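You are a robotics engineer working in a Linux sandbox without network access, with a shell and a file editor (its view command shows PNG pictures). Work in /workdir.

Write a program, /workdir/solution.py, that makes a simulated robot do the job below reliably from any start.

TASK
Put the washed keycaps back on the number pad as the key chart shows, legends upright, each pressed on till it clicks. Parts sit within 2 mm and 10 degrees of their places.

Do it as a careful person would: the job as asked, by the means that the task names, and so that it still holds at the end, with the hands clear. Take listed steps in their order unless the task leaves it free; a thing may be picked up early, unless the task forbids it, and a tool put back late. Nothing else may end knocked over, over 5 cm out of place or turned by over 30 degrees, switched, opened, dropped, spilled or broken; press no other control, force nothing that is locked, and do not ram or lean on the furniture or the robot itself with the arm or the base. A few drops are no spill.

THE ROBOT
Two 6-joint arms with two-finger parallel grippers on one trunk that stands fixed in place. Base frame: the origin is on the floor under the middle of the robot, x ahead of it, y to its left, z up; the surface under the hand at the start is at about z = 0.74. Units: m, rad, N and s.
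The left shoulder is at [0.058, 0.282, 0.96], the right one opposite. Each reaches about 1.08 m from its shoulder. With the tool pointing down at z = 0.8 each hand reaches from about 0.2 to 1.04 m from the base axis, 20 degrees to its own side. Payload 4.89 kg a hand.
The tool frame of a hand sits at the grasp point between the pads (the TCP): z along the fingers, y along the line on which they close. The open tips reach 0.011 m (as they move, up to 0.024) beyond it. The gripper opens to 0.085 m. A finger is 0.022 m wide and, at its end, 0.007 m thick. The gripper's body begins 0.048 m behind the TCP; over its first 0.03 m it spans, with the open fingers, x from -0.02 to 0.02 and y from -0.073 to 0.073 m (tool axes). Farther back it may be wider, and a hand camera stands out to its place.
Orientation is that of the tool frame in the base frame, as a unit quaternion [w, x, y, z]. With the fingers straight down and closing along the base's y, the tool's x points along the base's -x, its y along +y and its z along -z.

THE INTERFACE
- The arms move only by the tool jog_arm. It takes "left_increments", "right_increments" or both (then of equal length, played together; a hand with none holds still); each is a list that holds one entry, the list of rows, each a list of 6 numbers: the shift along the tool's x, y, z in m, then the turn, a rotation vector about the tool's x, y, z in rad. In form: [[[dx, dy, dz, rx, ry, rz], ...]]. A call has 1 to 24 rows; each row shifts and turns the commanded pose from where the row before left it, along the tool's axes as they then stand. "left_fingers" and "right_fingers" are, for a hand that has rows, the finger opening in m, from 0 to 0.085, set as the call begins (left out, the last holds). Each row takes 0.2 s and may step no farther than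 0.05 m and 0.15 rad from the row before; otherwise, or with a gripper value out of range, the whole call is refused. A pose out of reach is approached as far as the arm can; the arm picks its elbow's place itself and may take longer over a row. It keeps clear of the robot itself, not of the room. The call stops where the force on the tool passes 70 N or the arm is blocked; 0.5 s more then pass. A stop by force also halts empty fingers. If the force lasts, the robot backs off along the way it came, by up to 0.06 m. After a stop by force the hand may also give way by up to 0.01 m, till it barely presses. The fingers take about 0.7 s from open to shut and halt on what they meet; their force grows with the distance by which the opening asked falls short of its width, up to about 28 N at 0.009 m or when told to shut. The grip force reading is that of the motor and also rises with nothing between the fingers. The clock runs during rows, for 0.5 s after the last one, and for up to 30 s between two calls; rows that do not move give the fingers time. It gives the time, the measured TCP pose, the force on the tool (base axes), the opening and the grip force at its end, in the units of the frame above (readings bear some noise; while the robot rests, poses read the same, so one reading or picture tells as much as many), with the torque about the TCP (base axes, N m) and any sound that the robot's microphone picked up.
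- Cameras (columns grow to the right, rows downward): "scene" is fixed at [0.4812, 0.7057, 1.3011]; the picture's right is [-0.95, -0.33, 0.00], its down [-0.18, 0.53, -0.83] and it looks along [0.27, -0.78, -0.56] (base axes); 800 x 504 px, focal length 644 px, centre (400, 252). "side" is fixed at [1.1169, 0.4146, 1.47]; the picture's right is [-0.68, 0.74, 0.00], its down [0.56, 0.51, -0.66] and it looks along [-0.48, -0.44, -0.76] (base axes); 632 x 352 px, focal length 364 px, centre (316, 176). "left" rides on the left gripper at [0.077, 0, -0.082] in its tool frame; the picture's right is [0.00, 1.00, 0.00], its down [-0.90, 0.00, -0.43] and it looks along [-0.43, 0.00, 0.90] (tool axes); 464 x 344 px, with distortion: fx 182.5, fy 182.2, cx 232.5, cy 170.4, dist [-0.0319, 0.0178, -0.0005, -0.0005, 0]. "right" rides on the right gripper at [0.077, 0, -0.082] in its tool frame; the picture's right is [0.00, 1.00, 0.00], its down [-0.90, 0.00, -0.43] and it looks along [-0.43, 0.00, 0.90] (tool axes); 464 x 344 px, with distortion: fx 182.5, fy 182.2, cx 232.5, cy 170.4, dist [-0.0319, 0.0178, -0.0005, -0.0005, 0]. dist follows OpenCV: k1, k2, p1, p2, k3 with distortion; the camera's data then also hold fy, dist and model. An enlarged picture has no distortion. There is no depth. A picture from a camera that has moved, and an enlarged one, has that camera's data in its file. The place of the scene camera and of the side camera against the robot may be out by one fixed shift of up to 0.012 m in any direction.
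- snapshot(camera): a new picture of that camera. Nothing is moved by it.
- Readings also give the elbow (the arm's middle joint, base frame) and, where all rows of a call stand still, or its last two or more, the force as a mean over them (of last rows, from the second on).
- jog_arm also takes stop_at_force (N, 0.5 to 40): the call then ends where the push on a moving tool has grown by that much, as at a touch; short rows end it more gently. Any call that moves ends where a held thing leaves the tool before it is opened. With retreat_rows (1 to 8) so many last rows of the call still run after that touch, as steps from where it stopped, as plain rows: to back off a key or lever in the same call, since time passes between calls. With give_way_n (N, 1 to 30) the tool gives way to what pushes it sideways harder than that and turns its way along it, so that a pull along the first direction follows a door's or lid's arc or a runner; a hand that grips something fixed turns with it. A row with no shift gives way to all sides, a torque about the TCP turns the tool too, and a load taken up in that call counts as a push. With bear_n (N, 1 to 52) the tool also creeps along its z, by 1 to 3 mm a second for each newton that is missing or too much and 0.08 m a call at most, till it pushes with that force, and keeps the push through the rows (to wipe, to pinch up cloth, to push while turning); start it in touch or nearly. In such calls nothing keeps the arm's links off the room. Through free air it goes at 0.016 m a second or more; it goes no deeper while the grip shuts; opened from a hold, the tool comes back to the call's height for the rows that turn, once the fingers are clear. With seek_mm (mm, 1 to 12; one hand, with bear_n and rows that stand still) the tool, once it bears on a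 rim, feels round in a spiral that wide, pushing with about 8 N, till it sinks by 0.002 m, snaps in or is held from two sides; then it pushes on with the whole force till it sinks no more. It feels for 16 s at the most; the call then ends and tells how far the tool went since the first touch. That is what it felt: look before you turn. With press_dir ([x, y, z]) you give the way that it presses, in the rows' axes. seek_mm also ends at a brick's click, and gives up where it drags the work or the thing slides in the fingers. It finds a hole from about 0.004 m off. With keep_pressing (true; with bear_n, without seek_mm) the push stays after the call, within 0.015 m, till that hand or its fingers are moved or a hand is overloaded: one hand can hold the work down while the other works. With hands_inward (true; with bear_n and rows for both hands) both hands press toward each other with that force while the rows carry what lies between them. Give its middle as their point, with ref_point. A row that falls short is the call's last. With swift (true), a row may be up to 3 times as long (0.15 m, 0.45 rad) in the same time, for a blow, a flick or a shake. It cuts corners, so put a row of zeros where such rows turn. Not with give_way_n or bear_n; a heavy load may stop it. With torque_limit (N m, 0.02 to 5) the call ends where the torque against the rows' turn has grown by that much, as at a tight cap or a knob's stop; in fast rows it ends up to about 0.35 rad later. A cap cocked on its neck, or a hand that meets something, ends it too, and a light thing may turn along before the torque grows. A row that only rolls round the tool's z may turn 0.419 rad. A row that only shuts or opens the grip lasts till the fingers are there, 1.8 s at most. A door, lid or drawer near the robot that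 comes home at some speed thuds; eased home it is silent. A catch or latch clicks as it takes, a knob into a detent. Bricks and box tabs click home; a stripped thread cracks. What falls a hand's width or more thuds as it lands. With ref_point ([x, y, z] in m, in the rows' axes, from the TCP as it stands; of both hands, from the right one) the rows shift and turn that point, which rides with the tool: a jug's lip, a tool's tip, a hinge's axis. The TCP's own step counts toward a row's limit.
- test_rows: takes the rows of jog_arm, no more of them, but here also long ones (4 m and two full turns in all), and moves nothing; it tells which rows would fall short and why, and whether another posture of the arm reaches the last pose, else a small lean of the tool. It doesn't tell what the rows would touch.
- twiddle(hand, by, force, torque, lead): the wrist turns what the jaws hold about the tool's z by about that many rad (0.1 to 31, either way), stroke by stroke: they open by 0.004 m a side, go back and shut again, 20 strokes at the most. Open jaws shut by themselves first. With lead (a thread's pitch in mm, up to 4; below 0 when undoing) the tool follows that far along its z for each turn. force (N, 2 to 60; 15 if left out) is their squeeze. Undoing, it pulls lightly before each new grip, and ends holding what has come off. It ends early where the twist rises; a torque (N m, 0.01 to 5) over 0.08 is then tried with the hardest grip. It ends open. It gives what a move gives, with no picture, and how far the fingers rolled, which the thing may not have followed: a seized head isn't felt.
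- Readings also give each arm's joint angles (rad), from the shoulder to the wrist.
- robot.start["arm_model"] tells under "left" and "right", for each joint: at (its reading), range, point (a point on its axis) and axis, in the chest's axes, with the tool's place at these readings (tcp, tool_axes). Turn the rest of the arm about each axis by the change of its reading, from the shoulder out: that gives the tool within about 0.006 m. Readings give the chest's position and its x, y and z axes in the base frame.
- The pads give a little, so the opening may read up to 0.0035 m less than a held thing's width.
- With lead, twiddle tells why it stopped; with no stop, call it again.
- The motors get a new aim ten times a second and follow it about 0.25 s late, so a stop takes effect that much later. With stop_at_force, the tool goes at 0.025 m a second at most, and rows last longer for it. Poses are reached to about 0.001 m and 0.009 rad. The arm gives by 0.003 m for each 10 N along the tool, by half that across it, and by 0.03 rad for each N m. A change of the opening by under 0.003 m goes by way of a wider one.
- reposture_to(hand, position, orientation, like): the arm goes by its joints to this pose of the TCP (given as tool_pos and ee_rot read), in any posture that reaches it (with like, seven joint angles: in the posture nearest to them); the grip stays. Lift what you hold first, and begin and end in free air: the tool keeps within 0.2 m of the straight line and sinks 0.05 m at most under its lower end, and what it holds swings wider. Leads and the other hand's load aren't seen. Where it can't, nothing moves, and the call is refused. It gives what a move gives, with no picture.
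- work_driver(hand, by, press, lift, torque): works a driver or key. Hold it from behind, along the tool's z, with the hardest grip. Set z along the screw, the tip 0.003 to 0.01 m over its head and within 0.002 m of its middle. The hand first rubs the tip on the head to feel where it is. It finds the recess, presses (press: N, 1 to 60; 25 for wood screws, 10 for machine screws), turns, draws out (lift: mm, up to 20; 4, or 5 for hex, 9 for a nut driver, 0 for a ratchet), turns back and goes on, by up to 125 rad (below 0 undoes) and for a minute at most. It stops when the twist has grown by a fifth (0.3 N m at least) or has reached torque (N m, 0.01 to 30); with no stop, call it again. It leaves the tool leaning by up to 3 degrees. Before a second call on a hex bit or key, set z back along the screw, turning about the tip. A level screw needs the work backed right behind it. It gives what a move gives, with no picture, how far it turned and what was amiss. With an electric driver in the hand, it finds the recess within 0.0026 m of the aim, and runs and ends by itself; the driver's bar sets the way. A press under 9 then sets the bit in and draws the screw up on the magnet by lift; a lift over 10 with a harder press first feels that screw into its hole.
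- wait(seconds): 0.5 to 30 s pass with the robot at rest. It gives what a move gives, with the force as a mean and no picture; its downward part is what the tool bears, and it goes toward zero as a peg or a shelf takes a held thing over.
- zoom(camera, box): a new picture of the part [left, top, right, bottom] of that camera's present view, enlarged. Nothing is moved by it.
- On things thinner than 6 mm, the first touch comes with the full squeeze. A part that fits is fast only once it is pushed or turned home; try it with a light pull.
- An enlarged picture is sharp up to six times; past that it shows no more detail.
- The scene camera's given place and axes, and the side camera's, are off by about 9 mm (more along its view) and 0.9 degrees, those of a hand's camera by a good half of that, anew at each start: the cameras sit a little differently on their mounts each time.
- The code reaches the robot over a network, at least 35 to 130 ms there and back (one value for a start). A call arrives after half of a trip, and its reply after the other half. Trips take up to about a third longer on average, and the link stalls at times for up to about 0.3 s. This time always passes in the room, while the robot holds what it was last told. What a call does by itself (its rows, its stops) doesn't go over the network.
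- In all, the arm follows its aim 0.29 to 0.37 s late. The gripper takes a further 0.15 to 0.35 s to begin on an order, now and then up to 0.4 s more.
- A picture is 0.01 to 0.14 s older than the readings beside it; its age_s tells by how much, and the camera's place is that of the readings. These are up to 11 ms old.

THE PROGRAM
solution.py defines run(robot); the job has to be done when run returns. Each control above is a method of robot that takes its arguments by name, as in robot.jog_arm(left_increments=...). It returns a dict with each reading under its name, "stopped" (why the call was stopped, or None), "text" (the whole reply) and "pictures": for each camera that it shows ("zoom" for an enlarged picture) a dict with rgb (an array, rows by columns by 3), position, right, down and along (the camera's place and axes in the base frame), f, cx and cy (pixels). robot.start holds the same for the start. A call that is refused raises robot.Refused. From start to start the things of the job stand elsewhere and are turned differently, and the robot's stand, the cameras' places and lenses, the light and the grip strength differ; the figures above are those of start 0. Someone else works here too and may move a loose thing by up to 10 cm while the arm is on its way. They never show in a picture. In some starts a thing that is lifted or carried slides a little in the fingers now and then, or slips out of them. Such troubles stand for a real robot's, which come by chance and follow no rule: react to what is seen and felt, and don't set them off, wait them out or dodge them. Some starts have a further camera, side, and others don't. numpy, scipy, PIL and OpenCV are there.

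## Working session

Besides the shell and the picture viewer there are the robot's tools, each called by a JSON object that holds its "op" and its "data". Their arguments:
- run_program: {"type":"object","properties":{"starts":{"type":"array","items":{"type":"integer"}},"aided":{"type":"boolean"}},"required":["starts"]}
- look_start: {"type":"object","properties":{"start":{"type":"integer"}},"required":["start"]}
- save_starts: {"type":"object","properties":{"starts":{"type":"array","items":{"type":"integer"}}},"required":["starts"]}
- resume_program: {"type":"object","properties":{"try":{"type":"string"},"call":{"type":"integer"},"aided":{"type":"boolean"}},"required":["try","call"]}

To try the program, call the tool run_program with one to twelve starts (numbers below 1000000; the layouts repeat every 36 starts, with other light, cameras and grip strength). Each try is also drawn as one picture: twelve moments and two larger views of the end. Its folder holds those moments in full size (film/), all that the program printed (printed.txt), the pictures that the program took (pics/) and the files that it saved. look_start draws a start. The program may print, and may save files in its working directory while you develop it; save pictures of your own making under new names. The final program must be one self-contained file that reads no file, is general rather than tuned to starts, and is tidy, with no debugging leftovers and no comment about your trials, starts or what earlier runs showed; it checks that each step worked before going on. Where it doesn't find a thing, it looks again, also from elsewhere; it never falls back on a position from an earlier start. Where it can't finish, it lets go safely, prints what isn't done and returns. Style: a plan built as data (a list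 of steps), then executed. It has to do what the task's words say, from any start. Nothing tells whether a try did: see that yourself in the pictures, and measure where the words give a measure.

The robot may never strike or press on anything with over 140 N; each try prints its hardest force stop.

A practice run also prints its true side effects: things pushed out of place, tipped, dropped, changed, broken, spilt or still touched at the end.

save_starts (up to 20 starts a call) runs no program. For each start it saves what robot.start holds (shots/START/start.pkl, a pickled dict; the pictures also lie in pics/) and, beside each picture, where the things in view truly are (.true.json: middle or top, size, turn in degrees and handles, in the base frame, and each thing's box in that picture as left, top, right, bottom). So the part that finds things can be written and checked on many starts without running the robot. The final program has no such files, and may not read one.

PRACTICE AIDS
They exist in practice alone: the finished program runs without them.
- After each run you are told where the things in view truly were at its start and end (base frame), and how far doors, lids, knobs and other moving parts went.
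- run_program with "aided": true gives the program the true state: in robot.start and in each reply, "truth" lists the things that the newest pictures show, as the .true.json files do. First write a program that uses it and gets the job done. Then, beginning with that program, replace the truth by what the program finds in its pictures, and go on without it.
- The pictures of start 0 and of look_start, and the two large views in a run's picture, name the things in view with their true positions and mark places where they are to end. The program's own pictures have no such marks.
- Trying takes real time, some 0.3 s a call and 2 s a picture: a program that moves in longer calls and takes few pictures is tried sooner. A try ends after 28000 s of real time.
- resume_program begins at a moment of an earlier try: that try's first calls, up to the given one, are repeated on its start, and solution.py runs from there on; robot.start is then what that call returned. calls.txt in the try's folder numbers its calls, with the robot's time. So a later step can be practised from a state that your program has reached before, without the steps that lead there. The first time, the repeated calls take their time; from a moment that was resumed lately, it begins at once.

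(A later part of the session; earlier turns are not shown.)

View /workdir/my/sheet0.png

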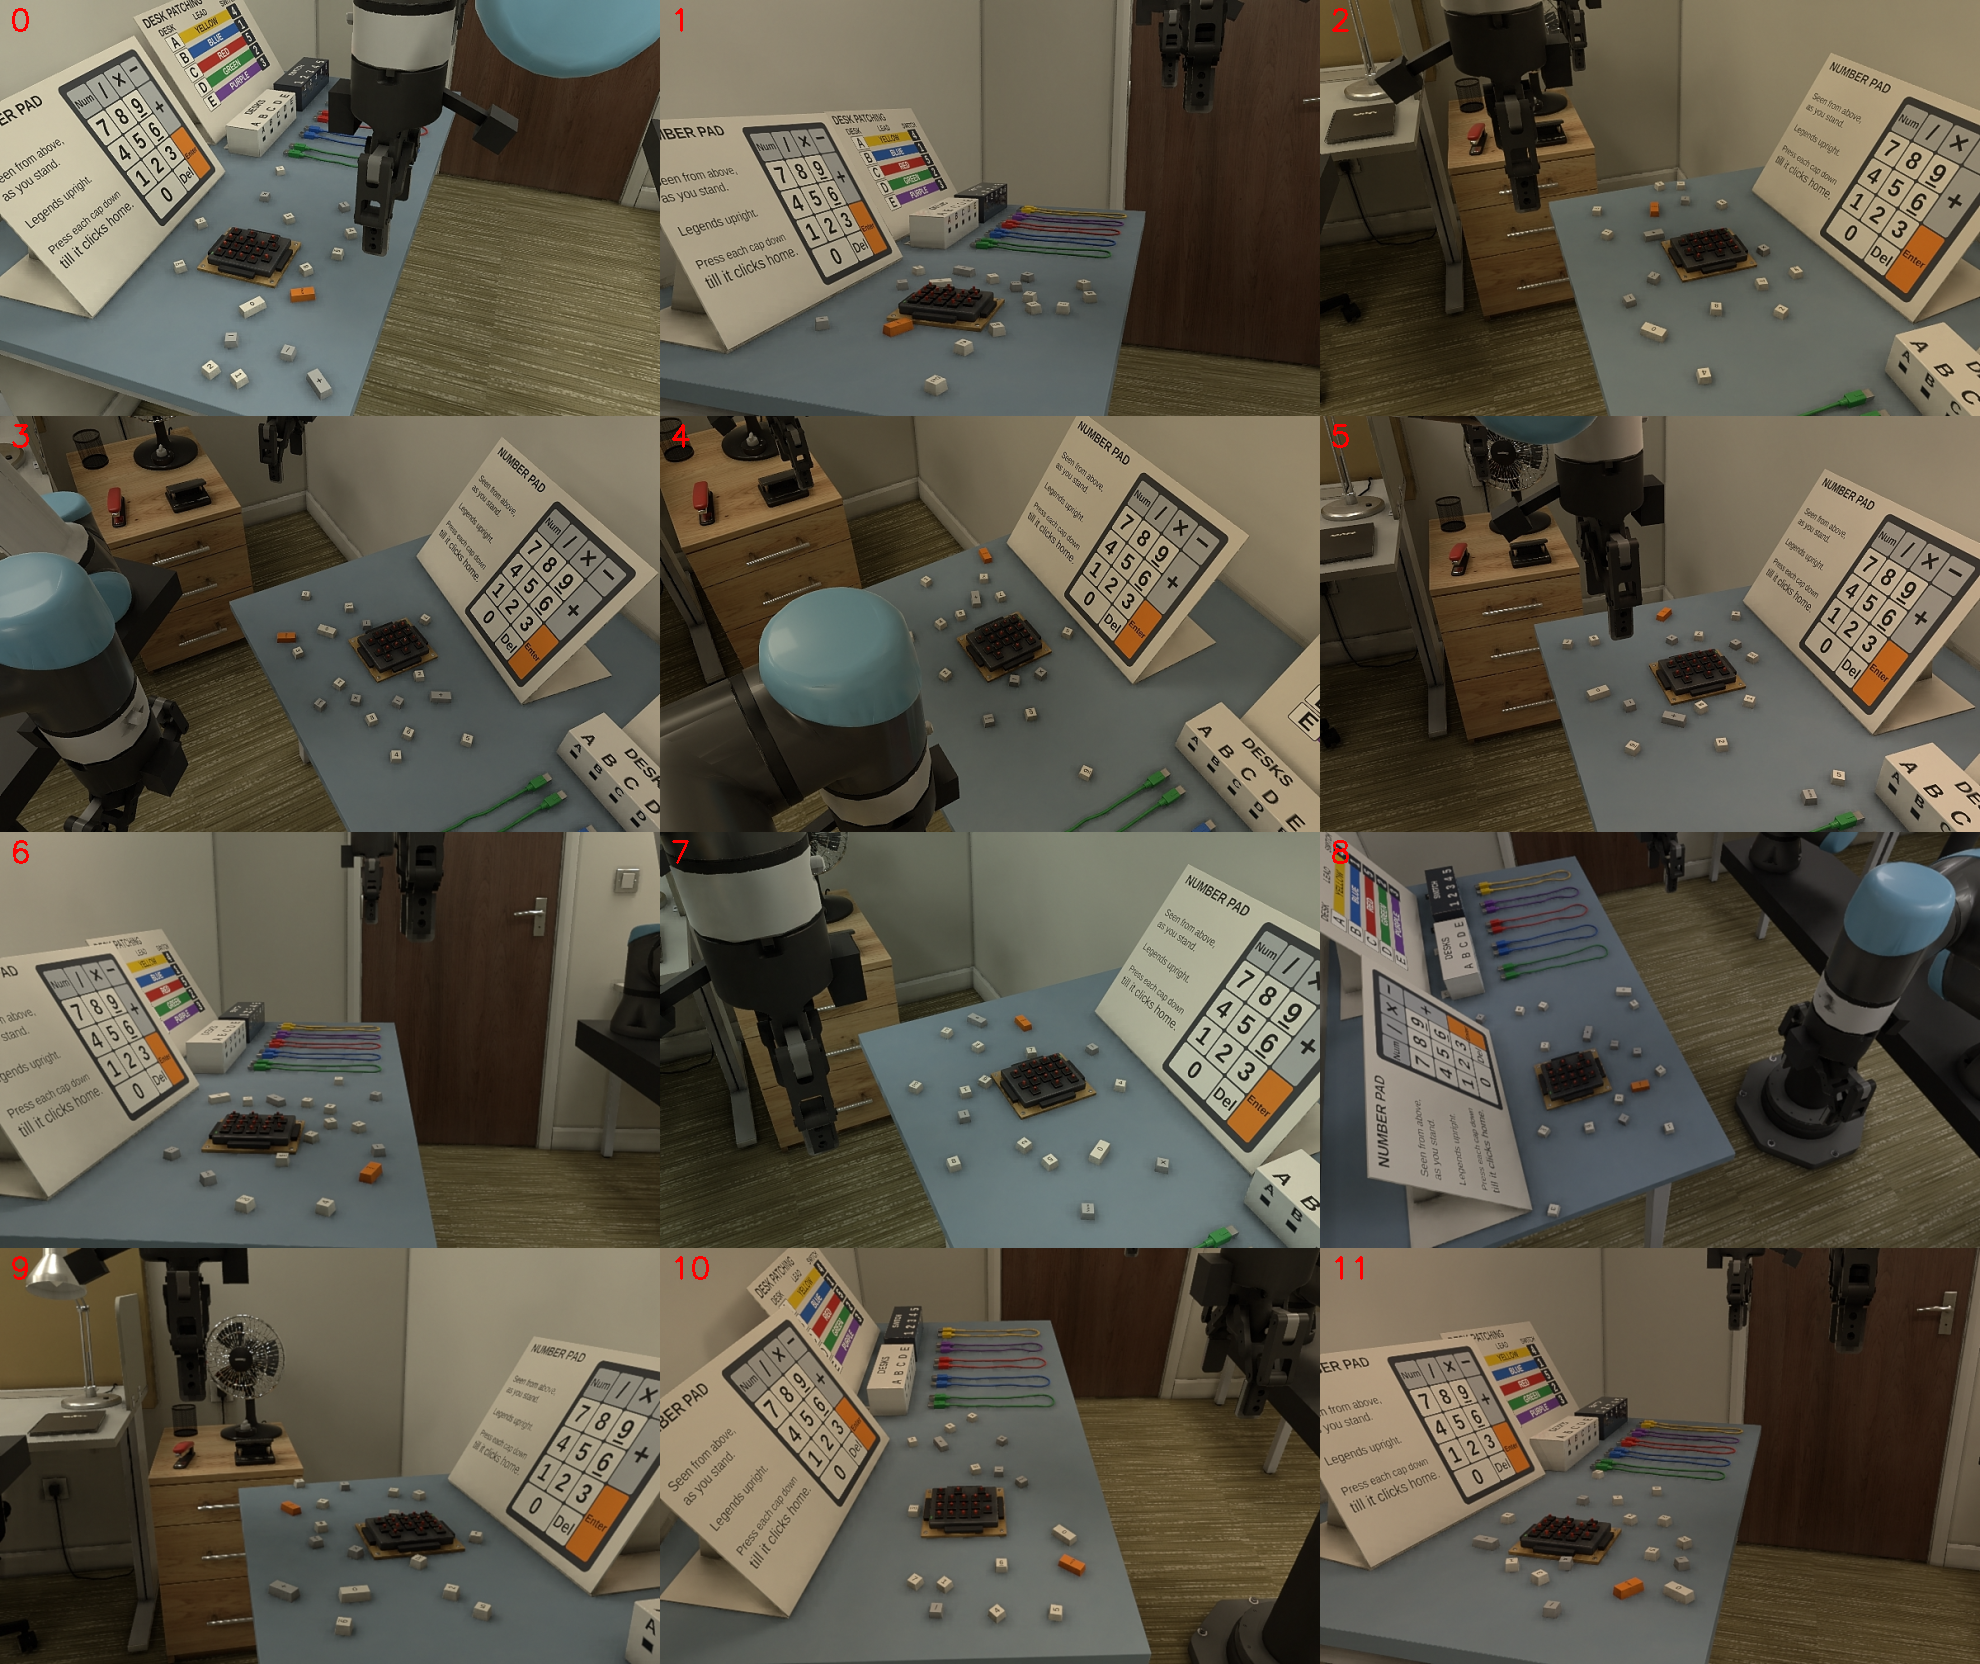

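View /workdir/my/sheet1.png

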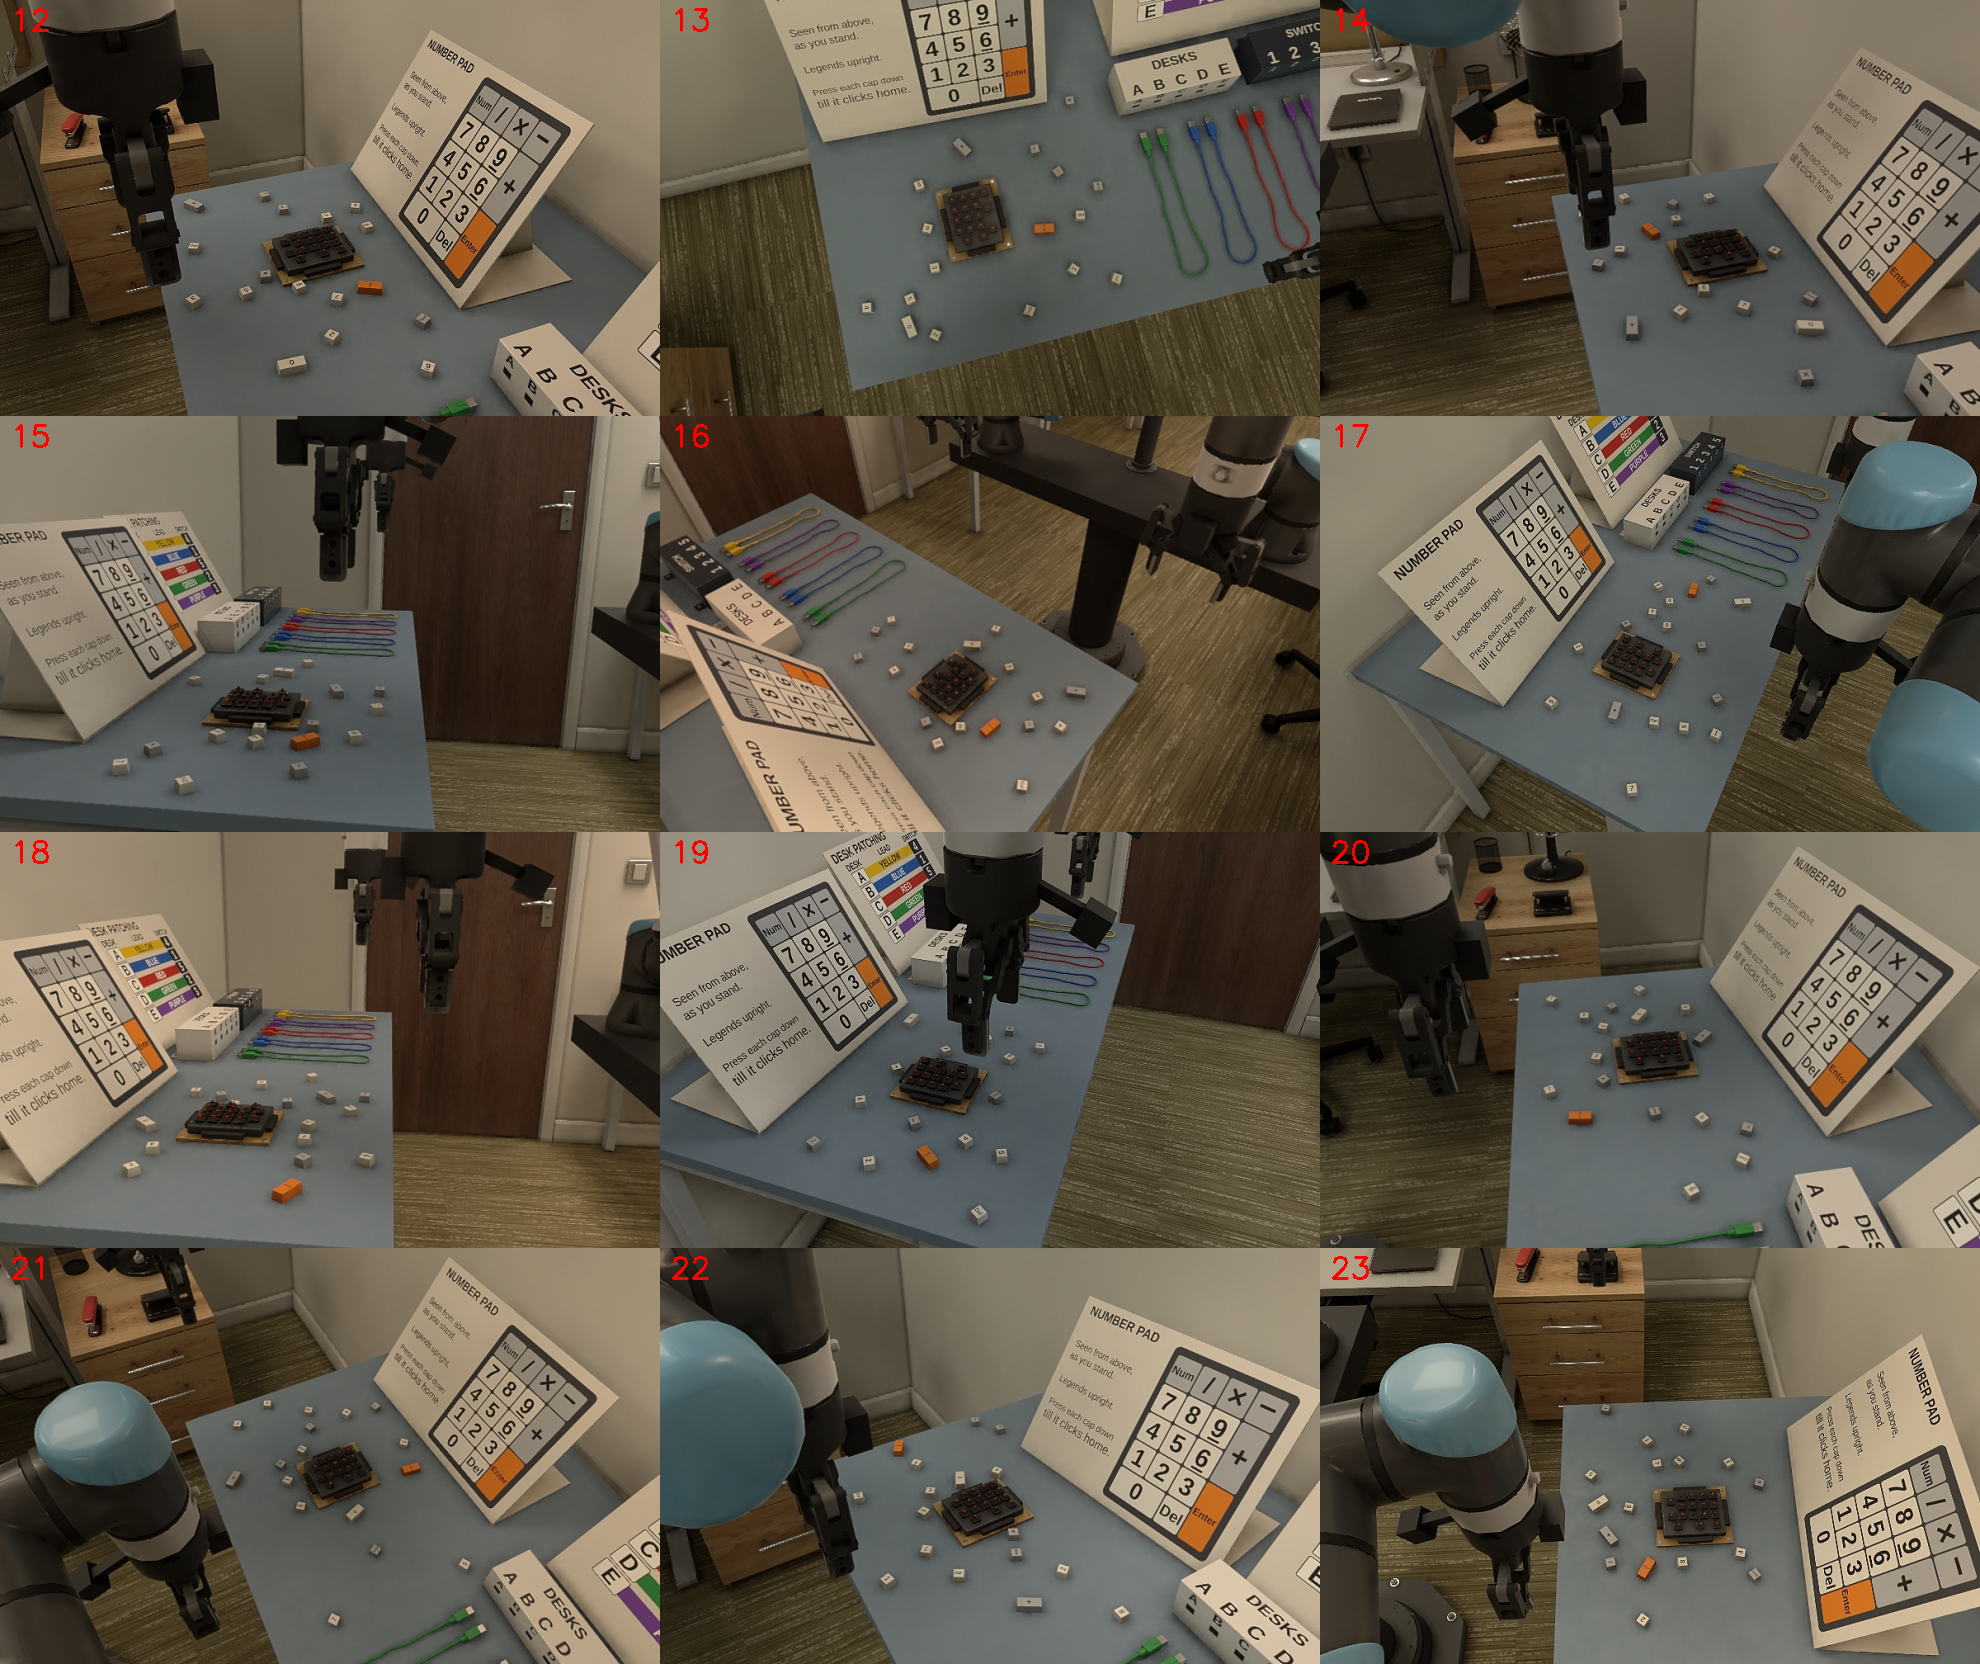

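View /workdir/my/sheet2.png

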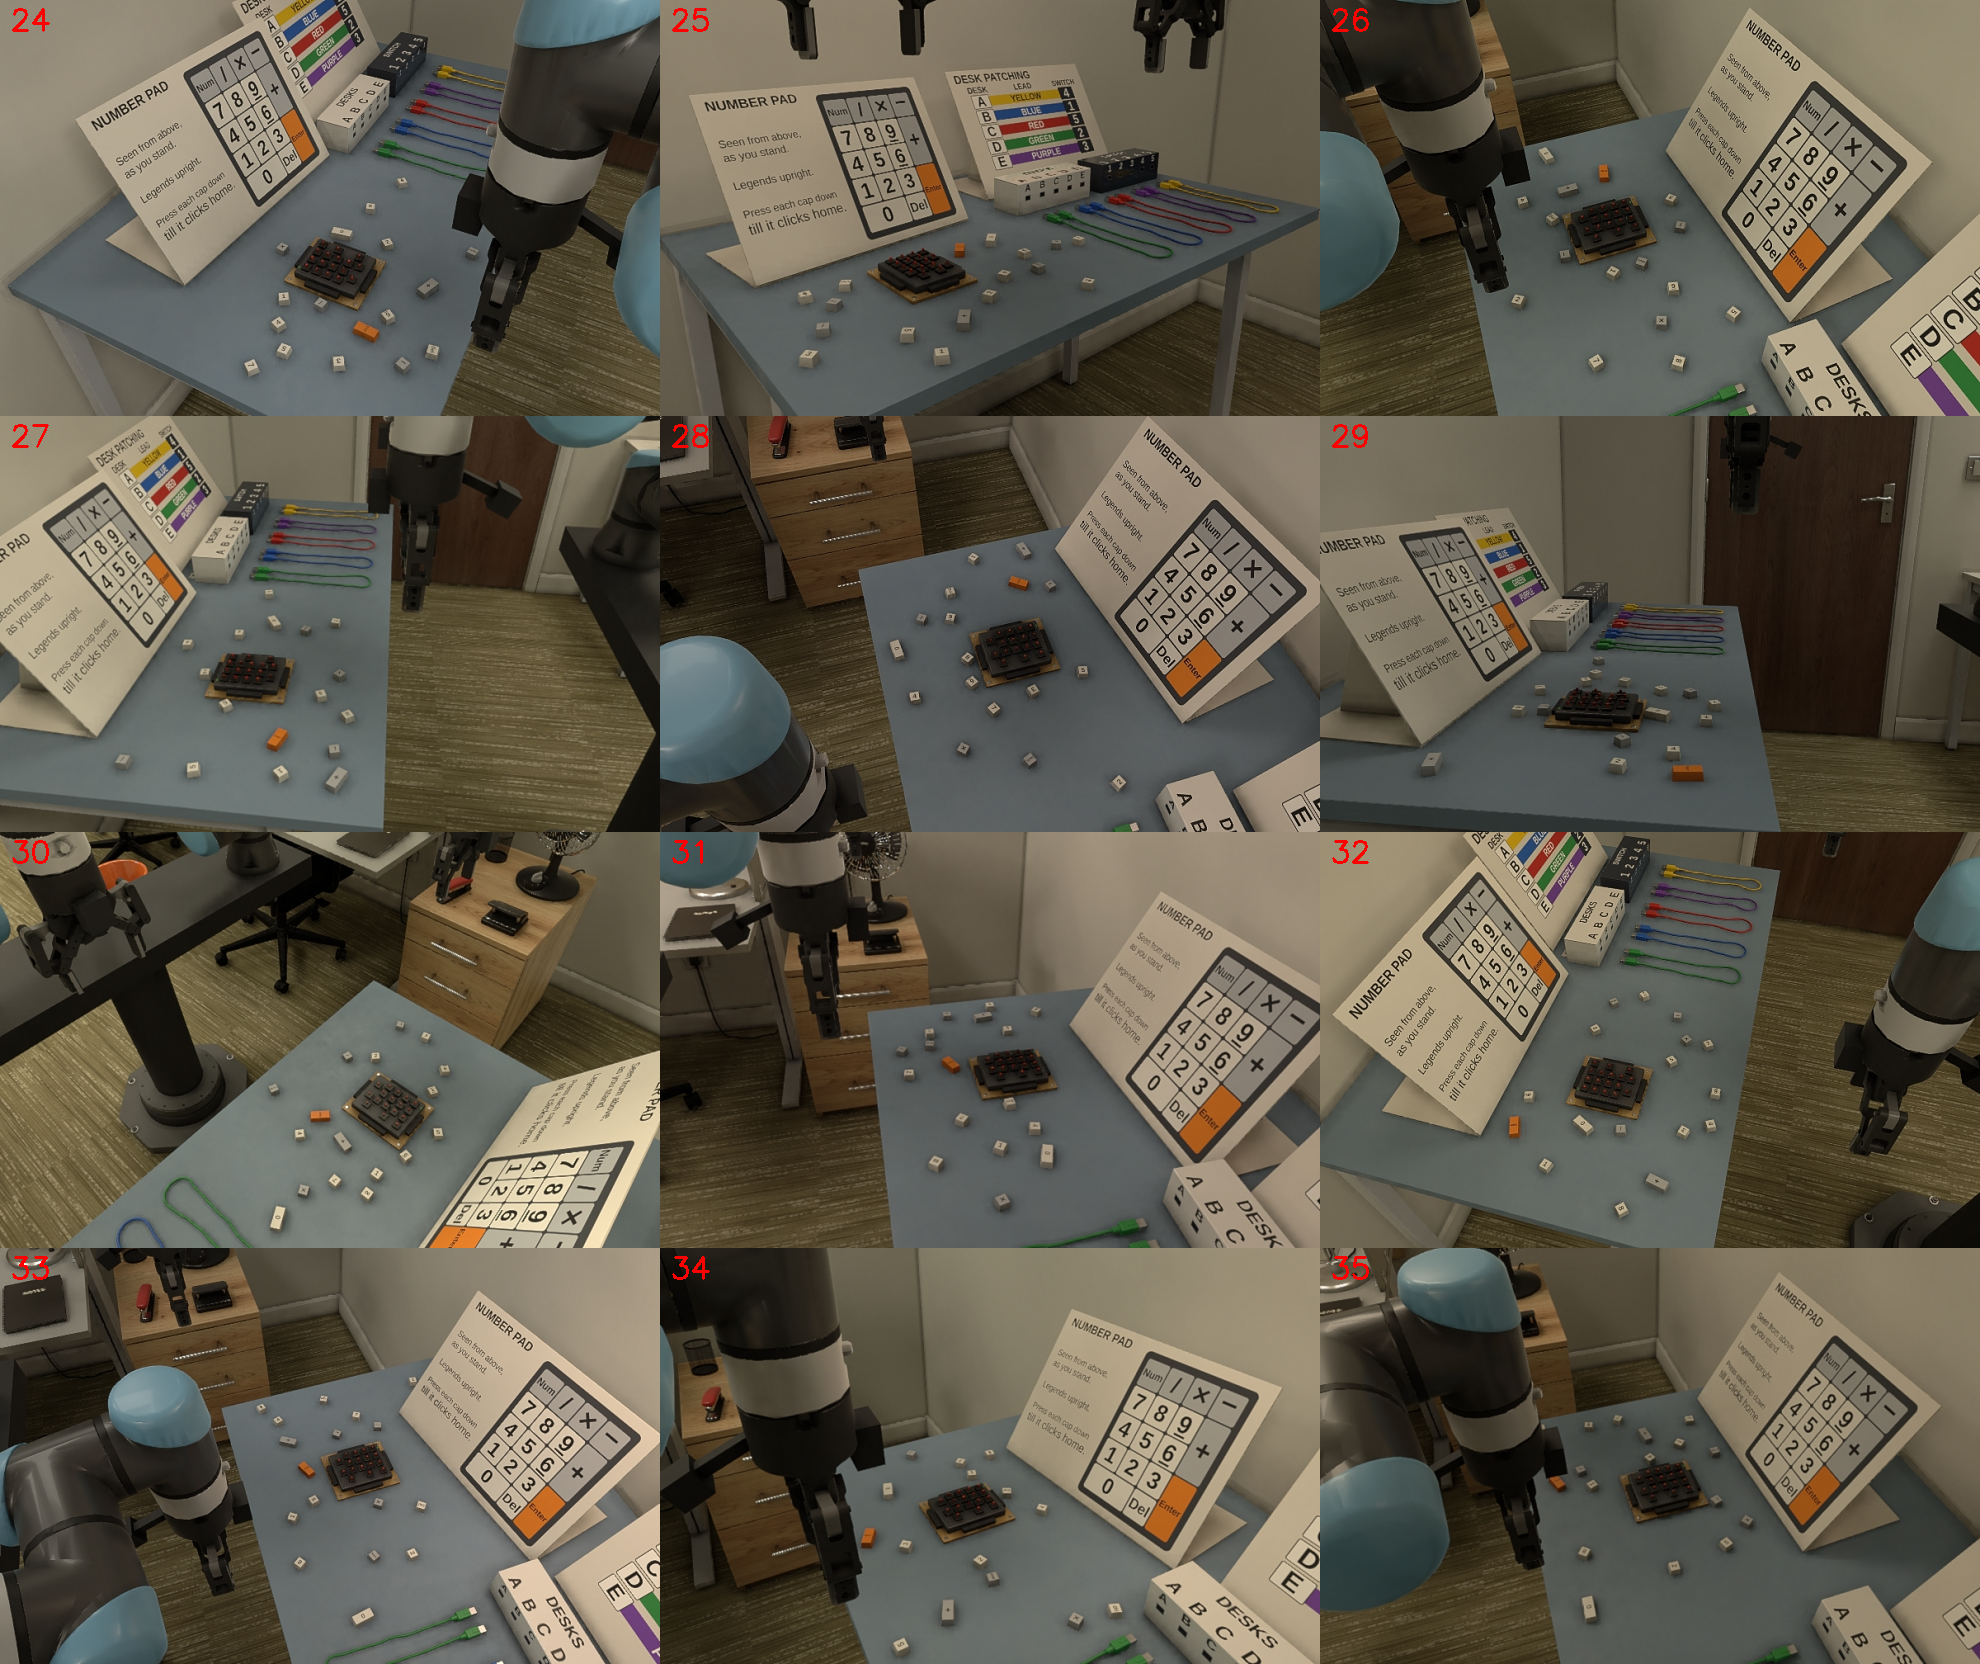

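```bash
cd /workdir; cat > my/base.py <<'E'
import numpy as np, cv2, pickle
from scipy.spatial.transform import Rotation as Rot
def q2R(q): return Rot.from_quat([q[1],q[2],q[3],q[0]]).as_matrix()
DOWN=np.diag([-1.,1,-1])
def Rz(a): return Rot.from_rotvec([0,0,a]).as_matrix()
def Ry(a): return Rot.from_rotvec([0,a,0]).as_matrix()
def Rx(a): return Rot.from_rotvec([a,0,0]).as_matrix()
class Arm:
    def __init__(s,robot,side):
        s.r=robot;s.side=side;s.last=robot.start;s.log=[]
    @property
    def p(s): return np.array(s.last[s.side+'_tool_pos'])
    @property
    def R(s): return q2R(s.last[s.side+'_ee_rot'])
    def rows(s,p,R,step=0.04,turn=0.14,p0=None,R0=None):
        p0=s.p if p0 is None else p0;R0=s.R if R0 is None else R0
        rv=Rot.from_matrix(R0.T@R).as_rotvec()
        n=max(1,int(np.ceil(max(np.linalg.norm(p-p0)/step,np.linalg.norm(rv)/turn))))
        out=[];Rc=R0
        for i in range(n):
            out.append([*map(float,Rc.T@(p-p0)/n),*map(float,rv/n)]);Rc=Rc@Rot.from_rotvec(rv/n).as_matrix()
        return out
    def jog(s,rows,fingers=None,**k):
        if fingers is not None:k[s.side+'_fingers']=fingers
        s.last=s.r.jog_arm(**{s.side+'_increments':[rows]},**k);return s.last
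    def go(s,p,R,fingers=None,step=0.04,**k):
        p=np.array(p,float)
        rows=s.rows(p,R,step)
        for i in range(0,len(rows),24):
            s.jog(rows[i:i+24],fingers,**k)
            if s.last['stopped']:break
        print('go',p.round(4),'err mm',((s.p-p)*1e3).round(1),'rot',(Rot.from_matrix(s.R@R.T).as_rotvec()*1e3).round(1),'F',s.last[s.side+'_force'],'w',s.last[s.side+'_width'],s.last['stopped'],s.last['clock'])
    def zoom(s,box,cam=None,tag=''):
        r=s.r.zoom(camera=cam or s.side,box=[int(b) for b in box]);pic=r['pictures']['zoom']
        s.log.append(dict(pic=pic,p=s.p,R=s.R,tag=tag,box=box,truth=r.get('truth'),w=s.last[s.side+'_width']));return r
    def save(s,name='log.pkl'): pickle.dump(s.log,open(name,'wb'))
E
cat my/base.py > solution.py; cat >> solution.py <<'E'
def run(robot):
    a=Arm(robot,'left')
    print(robot.start.get('truth'))
    a.go([0.80,0.085,0.86],DOWN)
    print(a.last['text']);print(a.last.keys(), a.last['pictures'].keys())
    r=a.zoom([0,0,464,344]);print(r['text']);print({k:(v if k!='rgb' else v.shape) for k,v in r['pictures']['zoom'].items()})
    r=a.zoom([132,80,332,280]);print({k:(v if k!='rgb' else v.shape) for k,v in r['pictures']['zoom'].items()})
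    r=a.zoom([194,140,271,197]);print({k:(v if k!='rgb' else v.shape) for k,v in r['pictures']['zoom'].items()})
    print(r.get('truth'))
    r=a.zoom([235,260,375,350],'scene');print({k:(v if k!='rgb' else v.shape) for k,v in r['pictures']['zoom'].items()})
    a.go([0.80,0.085,0.86],DOWN)
    a.go([0.80,0.085,0.86],DOWN)
    a.go([0.80,0.085,0.86],DOWN,0.018)
    a.jog([[0]*6]*4);print(a.last['text'])
    r=a.zoom([0,0,464,344])
    a.save()
E
```

```text
(no output)
```

{"op": "run_program", "data": {"starts": [0], "aided": true}}

```text
start 0: the program ran to its end; ended at 10 s after 10 calls; force stops 0; side effects: none; picture: runs/003_start0/film.png
truly, at the start (base frame, m): num lock keycap middle [0.717, -0.088, 0.746], turned 136.0 degrees; divide keycap middle [0.686, 0.257, 0.746], turned -179.0 degrees; times keycap middle [0.869, -0.073, 0.746], turned -175.0 degrees; minus keycap middle [0.767, 0.261, 0.746], turned -158.0 degrees; one keycap middle [0.729, 0.314, 0.746], turned 148.0 degrees; two keycap middle [0.769, 0.313, 0.746], turned -112.0 degrees; three keycap middle [0.799, -0.022, 0.746], turned 136.0 degrees; four keycap middle [0.683, -0.015, 0.746], turned 127.0 degrees; five keycap middle [0.879, -0.172, 0.746], turned 39.0 degrees; six keycap middle [0.687, 0.044, 0.746], turned 92.0 degrees; seven keycap middle [0.94, 0.039, 0.746], turned 52.0 degrees; eight keycap middle [0.722, 0.096, 0.746], turned -39.0 degrees; nine keycap middle [0.651, -0.059, 0.746], turned -58.0 degrees; plus keycap middle [0.632, 0.289, 0.746], turned 49.0 degrees; enter keycap middle [0.708, 0.149, 0.746], turned 118.0 degrees; zero keycap middle [0.766, 0.196, 0.746], turned 56.0 degrees
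truly, at the end (base frame, m): num lock keycap middle [0.717, -0.088, 0.746], turned 136.0 degrees; divide keycap middle [0.686, 0.257, 0.746], turned -179.0 degrees; times keycap middle [0.869, -0.073, 0.746], turned -175.0 degrees; minus keycap middle [0.767, 0.261, 0.746], turned -158.0 degrees; one keycap middle [0.729, 0.314, 0.746], turned 148.0 degrees; two keycap middle [0.769, 0.313, 0.746], turned -112.0 degrees; three keycap middle [0.799, -0.022, 0.746], turned 136.0 degrees; four keycap middle [0.683, -0.015, 0.746], turned 127.0 degrees; five keycap middle [0.879, -0.172, 0.746], turned 39.0 degrees; six keycap middle [0.687, 0.044, 0.746], turned 92.0 degrees; seven keycap middle [0.94, 0.039, 0.746], turned 52.0 degrees; eight keycap middle [0.722, 0.096, 0.746], turned -39.0 degrees; nine keycap middle [0.651, -0.059, 0.746], turned -58.0 degrees; plus keycap middle [0.632, 0.289, 0.746], turned 49.0 degrees; enter keycap middle [0.708, 0.149, 0.746], turned 118.0 degrees; zero keycap middle [0.766, 0.196, 0.746], turned 56.0 degrees
cap', 'centre': [0.879, -0.172, 0.746], 'size': [0.018, 0.018, 0.012], 'yaw': 39.0, 'tilt': 0, 'foot_top_z': [0.74, 0.752]}, {'name': 'six keycap', 'centre': [0.687, 0.044, 0.746], 'size': [0.018, 0.018, 0.012], 'yaw': 92.0, 'tilt': 0, 'foot_top_z': [0.74, 0.752]}, {'name': 'seven keycap', 'centre': [0.94, 0.039, 0.746], 'size': [0.018, 0.018, 0.012], 'yaw': 52.0, 'tilt': 0, 'foot_top_z': [0.74, 0.752]}, {'name': 'eight keycap', 'centre': [0.722, 0.096, 0.746], 'size': [0.018, 0.018, 0.012], 'yaw': -39.0, 'tilt': 0, 'foot_top_z': [0.74, 0.752]}, {'name': 'nine keycap', 'centre': [0.651, -0.059, 0.746], 'size': [0.018, 0.018, 0.012], 'yaw': -58.0, 'tilt': 0, 'foot_top_z': [0.74, 0.752]}, {'name': 'plus keycap', 'centre':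 [0.632, 0.289, 0.746], 'size': [0.018, 0.037, 0.012], 'yaw': 49.0, 'tilt': 0, 'foot_top_z': [0.74, 0.752]}, {'name': 'enter keycap', 'centre': [0.708, 0.149, 0.746], 'size': [0.018, 0.037, 0.012], 'yaw': 118.0, 'tilt': 0, 'foot_top_z': [0.74, 0.752]}, {'name': 'zero keycap', 'centre': [0.766, 0.196, 0.746], 'size': [0.037, 0.018, 0.012], 'yaw': 56.0, 'tilt': 0, 'foot_top_z': [0.74, 0.752]}]
{'position': array([0.4812, 0.7057, 1.3011]), 'right': array([-0.9455, -0.3256,  0.    ]), 'down': array([-0.1817,  0.5277, -0.8297]), 'along': array([ 0.2702, -0.7845, -0.5582]), 'f': 3608.5, 'cx': 932.0, 'cy': -44.8, 'age_s': 0.114, 'rgb': (504, 800, 3)}
go [0.8   0.085 0.86 ] err mm [-0.1 -0.1 -0.4] rot [0. 0. 0.] F [0.5, 0.6, -1.0] w 0.0852 None 5.8
go [0.8   0.085 0.86 ] err mm [-0.1 -0.1 -0.4] rot [0. 0. 0.] F [-0.4, 0.4, -0.7] w 0.0852 None 6.8
go [0.8   0.085 0.86 ] err mm [ 0.8 -1.   0.1] rot [0. 0. 0.] F [0.3, -0.2, 0.0] w 0.0179 None 8.6
clock: 10.1
left_tool_pos: [0.8008, 0.084, 0.8601]
left_ee_rot: [0.0, 0.0, 1.0, 0.0]
left_force: [0.1, 0.0, -0.2]
left_mean force: [0.07, -0.01, -0.02]
left_moment: [0.01, 0.02, 0.02]
left_width: 0.0179
left_finger_force: 0.1
left_joint angles: [0.26, 0.892, 0.0, 1.004, 1.895, 1.571, 0.26]
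left_elbow: [0.3772, 0.3285, 1.2271]
right_tool_pos: [0.5774, -0.2186, 1.0421]
right_ee_rot: [0.0, 0.0, 1.0, 0.0]
right_force: [-0.4, 0.1, 0.0]
right_mean force: [-0.05, -0.01, 0.08]
right_moment: [0.02, 0.02, 0.0]
right_width: 0.0851
right_finger_force: 0.0
right_joint angles: [0.127, 0.14, 0.0, 1.681, 1.82, 1.571, 0.127]
right_elbow: [0.1203, -0.4071, 1.3794]
left joints allow a turn about the tool's z of: [3.316, -2.793]
chest position: [0.0001, 0.0, 0.9599]
chest axes: [[1.0, 0.0, 0.0], [0.0, 1.0, 0.0], [0.0, 0.0, 1.0]]
```

```bash
cd /workdir; ls -R runs/003_start0; cut -c1-400 runs/003_start0/printed.txt | head -60; cat runs/003_start0/calls.txt | cut -c1-300; ls
```

```text
runs/003_start0:
calls.txt
film
film.png
log.pkl
pics
printed.txt
solution.py

runs/003_start0/film:
00_0s.png
01_0s.png
02_0s.png
03_6s.png
04_6s.png
05_6s.png
06_6s.png
07_6s.png
08_6s.png
09_10s.png
10_10s.png
11_10s.png

runs/003_start0/pics:
000_left.json
000_left.png
000_right.json
000_right.png
000_scene.json
000_scene.png
000_side.json
000_side.png
002_zoom.json
002_zoom.png
003_zoom.json
003_zoom.png
004_zoom.json
004_zoom.png
005_zoom.json
005_zoom.png
011_zoom.json
011_zoom.png
[{'name': 'num lock keycap', 'centre': [0.717, -0.088, 0.746], 'size': [0.018, 0.018, 0.012], 'yaw': 136.0, 'tilt': 0, 'foot_top_z': [0.74, 0.752]}, {'name': 'divide keycap', 'centre': [0.686, 0.257, 0.746], 'size': [0.018, 0.018, 0.012], 'yaw': -179.0, 'tilt': 0, 'foot_top_z': [0.74, 0.752]}, {'name': 'times keycap', 'centre': [0.869, -0.073, 0.746], 'size': [0.018, 0.018, 0.012], 'yaw': -175.0, 
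go [0.8   0.085 0.86 ] err mm [-0.6  0.9  0.7] rot [0. 0. 0.] F [0.1, 0.0, -1.2] w 0.0852 None 3.4
clock: 3.4
left_tool_pos: [0.7994, 0.0859, 0.8607]
left_ee_rot: [0.0, 0.0, 1.0, 0.0]
left_force: [0.1, 0.0, -1.2]
left_moment: [-0.02, -0.01, -0.03]
left_width: 0.0852
left_finger_force: 0.0
left_joint angles: [0.258, 0.887, 0.0, 1.012, 1.899, 1.571, 0.258]
left_elbow: [0.3776, 0.3291, 1.23]
right_tool_pos: [0.5774, -0.2186, 1.0421]
right_ee_rot: [0.0, 0.0, 1.0, 0.0]
right_force: [0.1, -0.4, -0.1]
right_moment: [0.0, 0.02, 0.01]
right_width: 0.0851
right_finger_force: 0.1
right_joint angles: [0.127, 0.14, 0.0, 1.681, 1.82, 1.571, 0.127]
right_elbow: [0.1203, -0.4071, 1.3794]
left joints allow a turn about the tool's z of: [3.316, -2.793]
chest position: [0.0001, 0.0, 0.9599]
chest axes: [[1.0, 0.0, 0.0], [0.0, 1.0, 0.0], [0.0, 0.0, 1.0]]
dict_keys(['stopped', 'text', 'clock', 'left_tool_pos', 'left_ee_rot', 'left_force', 'left_moment', 'left_width', 'left_finger_force', 'left_joint angles', 'left_elbow', 'right_tool_pos', 'right_ee_rot', 'right_force', 'right_moment', 'right_width', 'right_finger_force', 'right_joint angles', 'right_elbow', "left joints allow a turn about the tool's z of", 'chest position', 'chest axes', 'truth', 
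1.00 times; it has an f, cx and cy of its own
{'position': array([0.7229, 0.0859, 0.9426]), 'right': array([-6.e-04,  1.e+00, -1.e-04]), 'down': array([9.034e-01, 6.000e-04, 4.289e-01]), 'along': array([ 4.289e-01,  2.000e-04, -9.034e-01]), 'f': 181.7, 'cx': 232.0, 'cy': 172.0, 'age_s': 0.046, 'rgb': (348, 464, 3)}
{'position': array([0.7229, 0.0859, 0.9426]), 'right': array([-6.e-04,  1.e+00, -0.e+00]), 'down': array([9.034e-01, 6.000e-04, 4.289e-01]), 'along': array([ 4.289e-01,  3.000e-04, -9.034e-01]), 'f': 312.8, 'cx': 232.6, 'cy': 156.9, 'age_s': 0.029, 'rgb': (348, 464, 3)}
{'position': array([0.7229, 0.0859, 0.9425]), 'right': array([-6.e-04,  1.e+00, -0.e+00]), 'down': array([9.034e-01, 6.000e-04, 4.289e-01]), 'along': array([ 4.289e-01,  3.000e-04, -9.034e-01]), 'f': 1096.8, 'cx': 231.9, 'cy': 185.3, 'age_s': 0.036, 'rgb': (348, 464, 3)}
[{'name': 'num lock keycap', 'centre': [0.717, -0.088, 0.746], 'size': [0.018, 0.018, 0.012], 'yaw': 136.0, 'tilt': 0, 'foot_top_z': [0.74, 0.752]}, {'name': 'divide keycap', 'centre': [0.686, 0.257, 0.746], 'size': [0.018, 0.018, 0.012], 'yaw': -179.0, 'tilt': 0, 'foot_top_z': [0.74, 0.752]}, {'name': 'times keycap', 'centre': [0.869, -0.073, 0.746], 'size': [0.018, 0.018, 0.012], 'yaw': -175.0, 
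{'position': array([0.4812, 0.7057, 1.3011]), 'right': array([-0.9455, -0.3256,  0.    ]), 'down': array([-0.1817,  0.5277, -0.8297]), 'along': array([ 0.2702, -0.7845, -0.5582]), 'f': 3608.5, 'cx': 932.0, 'cy': -44.8, 'age_s': 0.114, 'rgb': (504, 800, 3)}
go [0.8   0.085 0.86 ] err mm [-0.1 -0.1 -0.4] rot [0. 0. 0.] F [0.5, 0.6, -1.0] w 0.0852 None 5.8
go [0.8   0.085 0.86 ] err mm [-0.1 -0.1 -0.4] rot [0. 0. 0.] F [-0.4, 0.4, -0.7] w 0.0852 None 6.8
go [0.8   0.085 0.86 ] err mm [ 0.8 -1.   0.1] rot [0. 0. 0.] F [0.3, -0.2, 0.0] w 0.0179 None 8.6
clock: 10.1
left_tool_pos: [0.8008, 0.084, 0.8601]
left_ee_rot: [0.0, 0.0, 1.0, 0.0]
left_force: [0.1, 0.0, -0.2]
left_mean force: [0.07, -0.01, -0.02]
left_moment: [0.01, 0.02, 0.02]
left_width: 0.0179
left_finger_force: 0.1
left_joint angles: [0.26, 0.892, 0.0, 1.004, 1.895, 1.571, 0.26]
left_elbow: [0.3772, 0.3285, 1.2271]
right_tool_pos: [0.5774, -0.2186, 1.0421]
right_ee_rot: [0.0, 0.0, 1.0, 0.0]
right_force: [-0.4, 0.1, 0.0]
right_mean force: [-0.05, -0.01, 0.08]
right_moment: [0.02, 0.02, 0.0]
right_width: 0.0851
right_finger_force: 0.0
right_joint angles: [0.127, 0.14, 0.0, 1.681, 1.82, 1.571, 0.127]
right_elbow: [0.1203, -0.4071, 1.3794]
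left joints allow a turn about the tool's z of: [3.316, -2.793]
chest position: [0.0001, 0.0, 0.9599]
chest axes: [[1.0, 0.0, 0.0], [0.0, 1.0, 0.0], [0.0, 0.0, 1.0]]
1 3.4 s jog_arm
2 3.6 s zoom
3 3.7 s zoom
4 3.9 s zoom
5 4.0 s zoom
6 5.8 s jog_arm
7 6.8 s jog_arm
8 8.6 s jog_arm
9 10.1 s jog_arm
10 10.3 s zoom
my
pics
runs
shots
solution.py
start0
```

View /workdir/runs/003_start0/film.png

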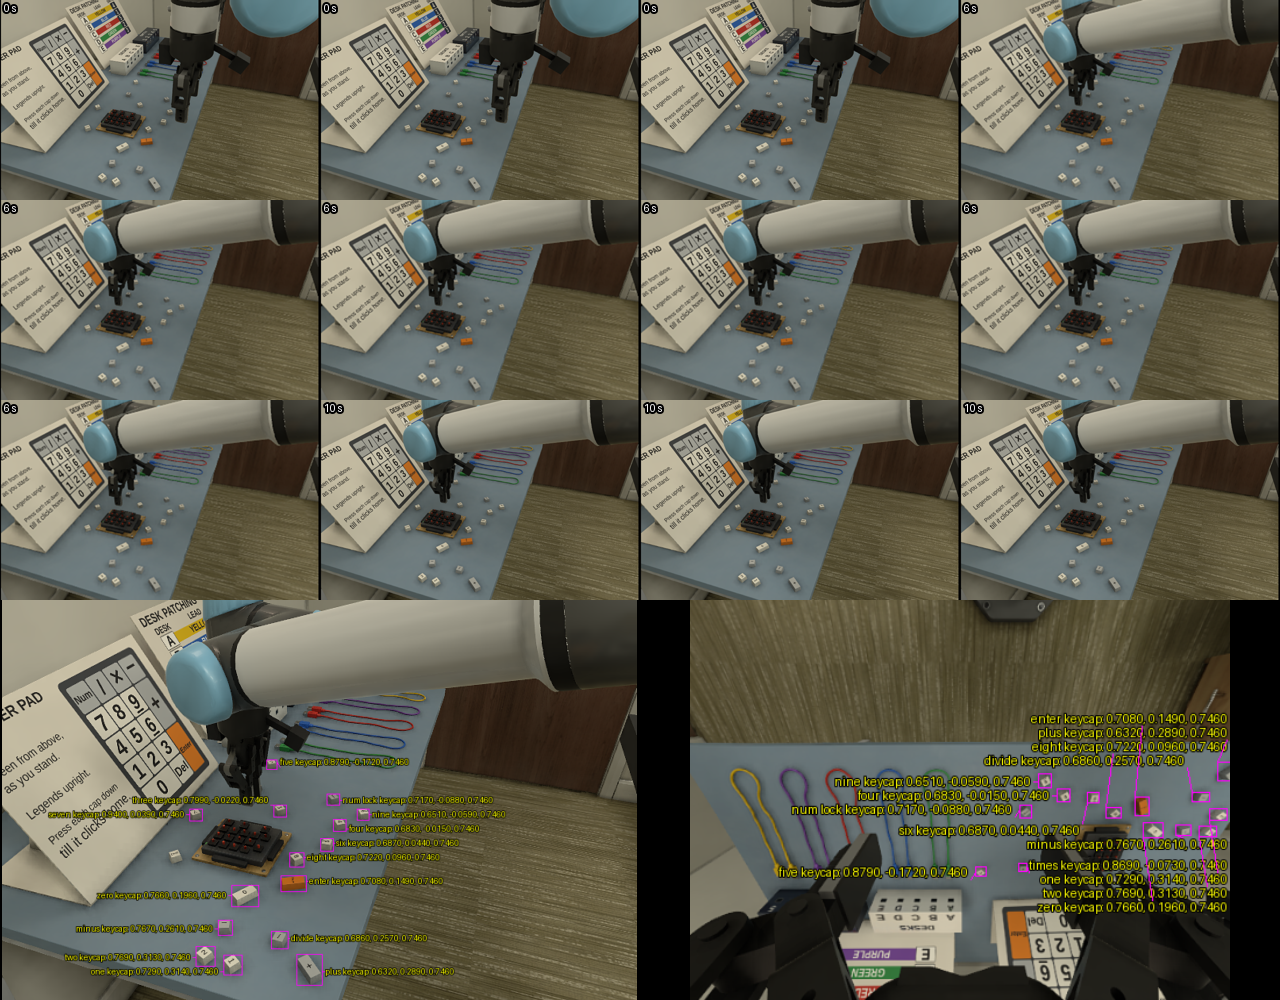

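```bash
cd /workdir; cat > my/tile.py <<'E'
import sys,cv2,numpy as np
def tile(ims,cols,out=None,scale=1):
    h=max(i.shape[0] for i in ims);w=max(i.shape[1] for i in ims)
    rows=(len(ims)+cols-1)//cols
    S=np.zeros((rows*h,cols*w,3),np.uint8)
    for k,i in enumerate(ims):
        if i.ndim==2:i=np.dstack([i]*3)
        S[k//cols*h:k//cols*h+i.shape[0],k%cols*w:k%cols*w+i.shape[1]]=i
    if scale!=1:S=cv2.resize(S,None,fx=scale,fy=scale,interpolation=cv2.INTER_AREA if scale<1 else cv2.INTER_CUBIC)
    if out:cv2.imwrite(out,S)
    return S
if __name__=='__main__':
    tile([cv2.imread(f) for f in sys.argv[4:]],int(sys.argv[2]),sys.argv[1],float(sys.argv[3]))
E
cd runs/003_start0/pics; python3 ../../../my/tile.py /workdir/my/v1.png 2 1.4 002_zoom.png 003_zoom.png 004_zoom.png 011_zoom.png
```

```text
(no output)
```

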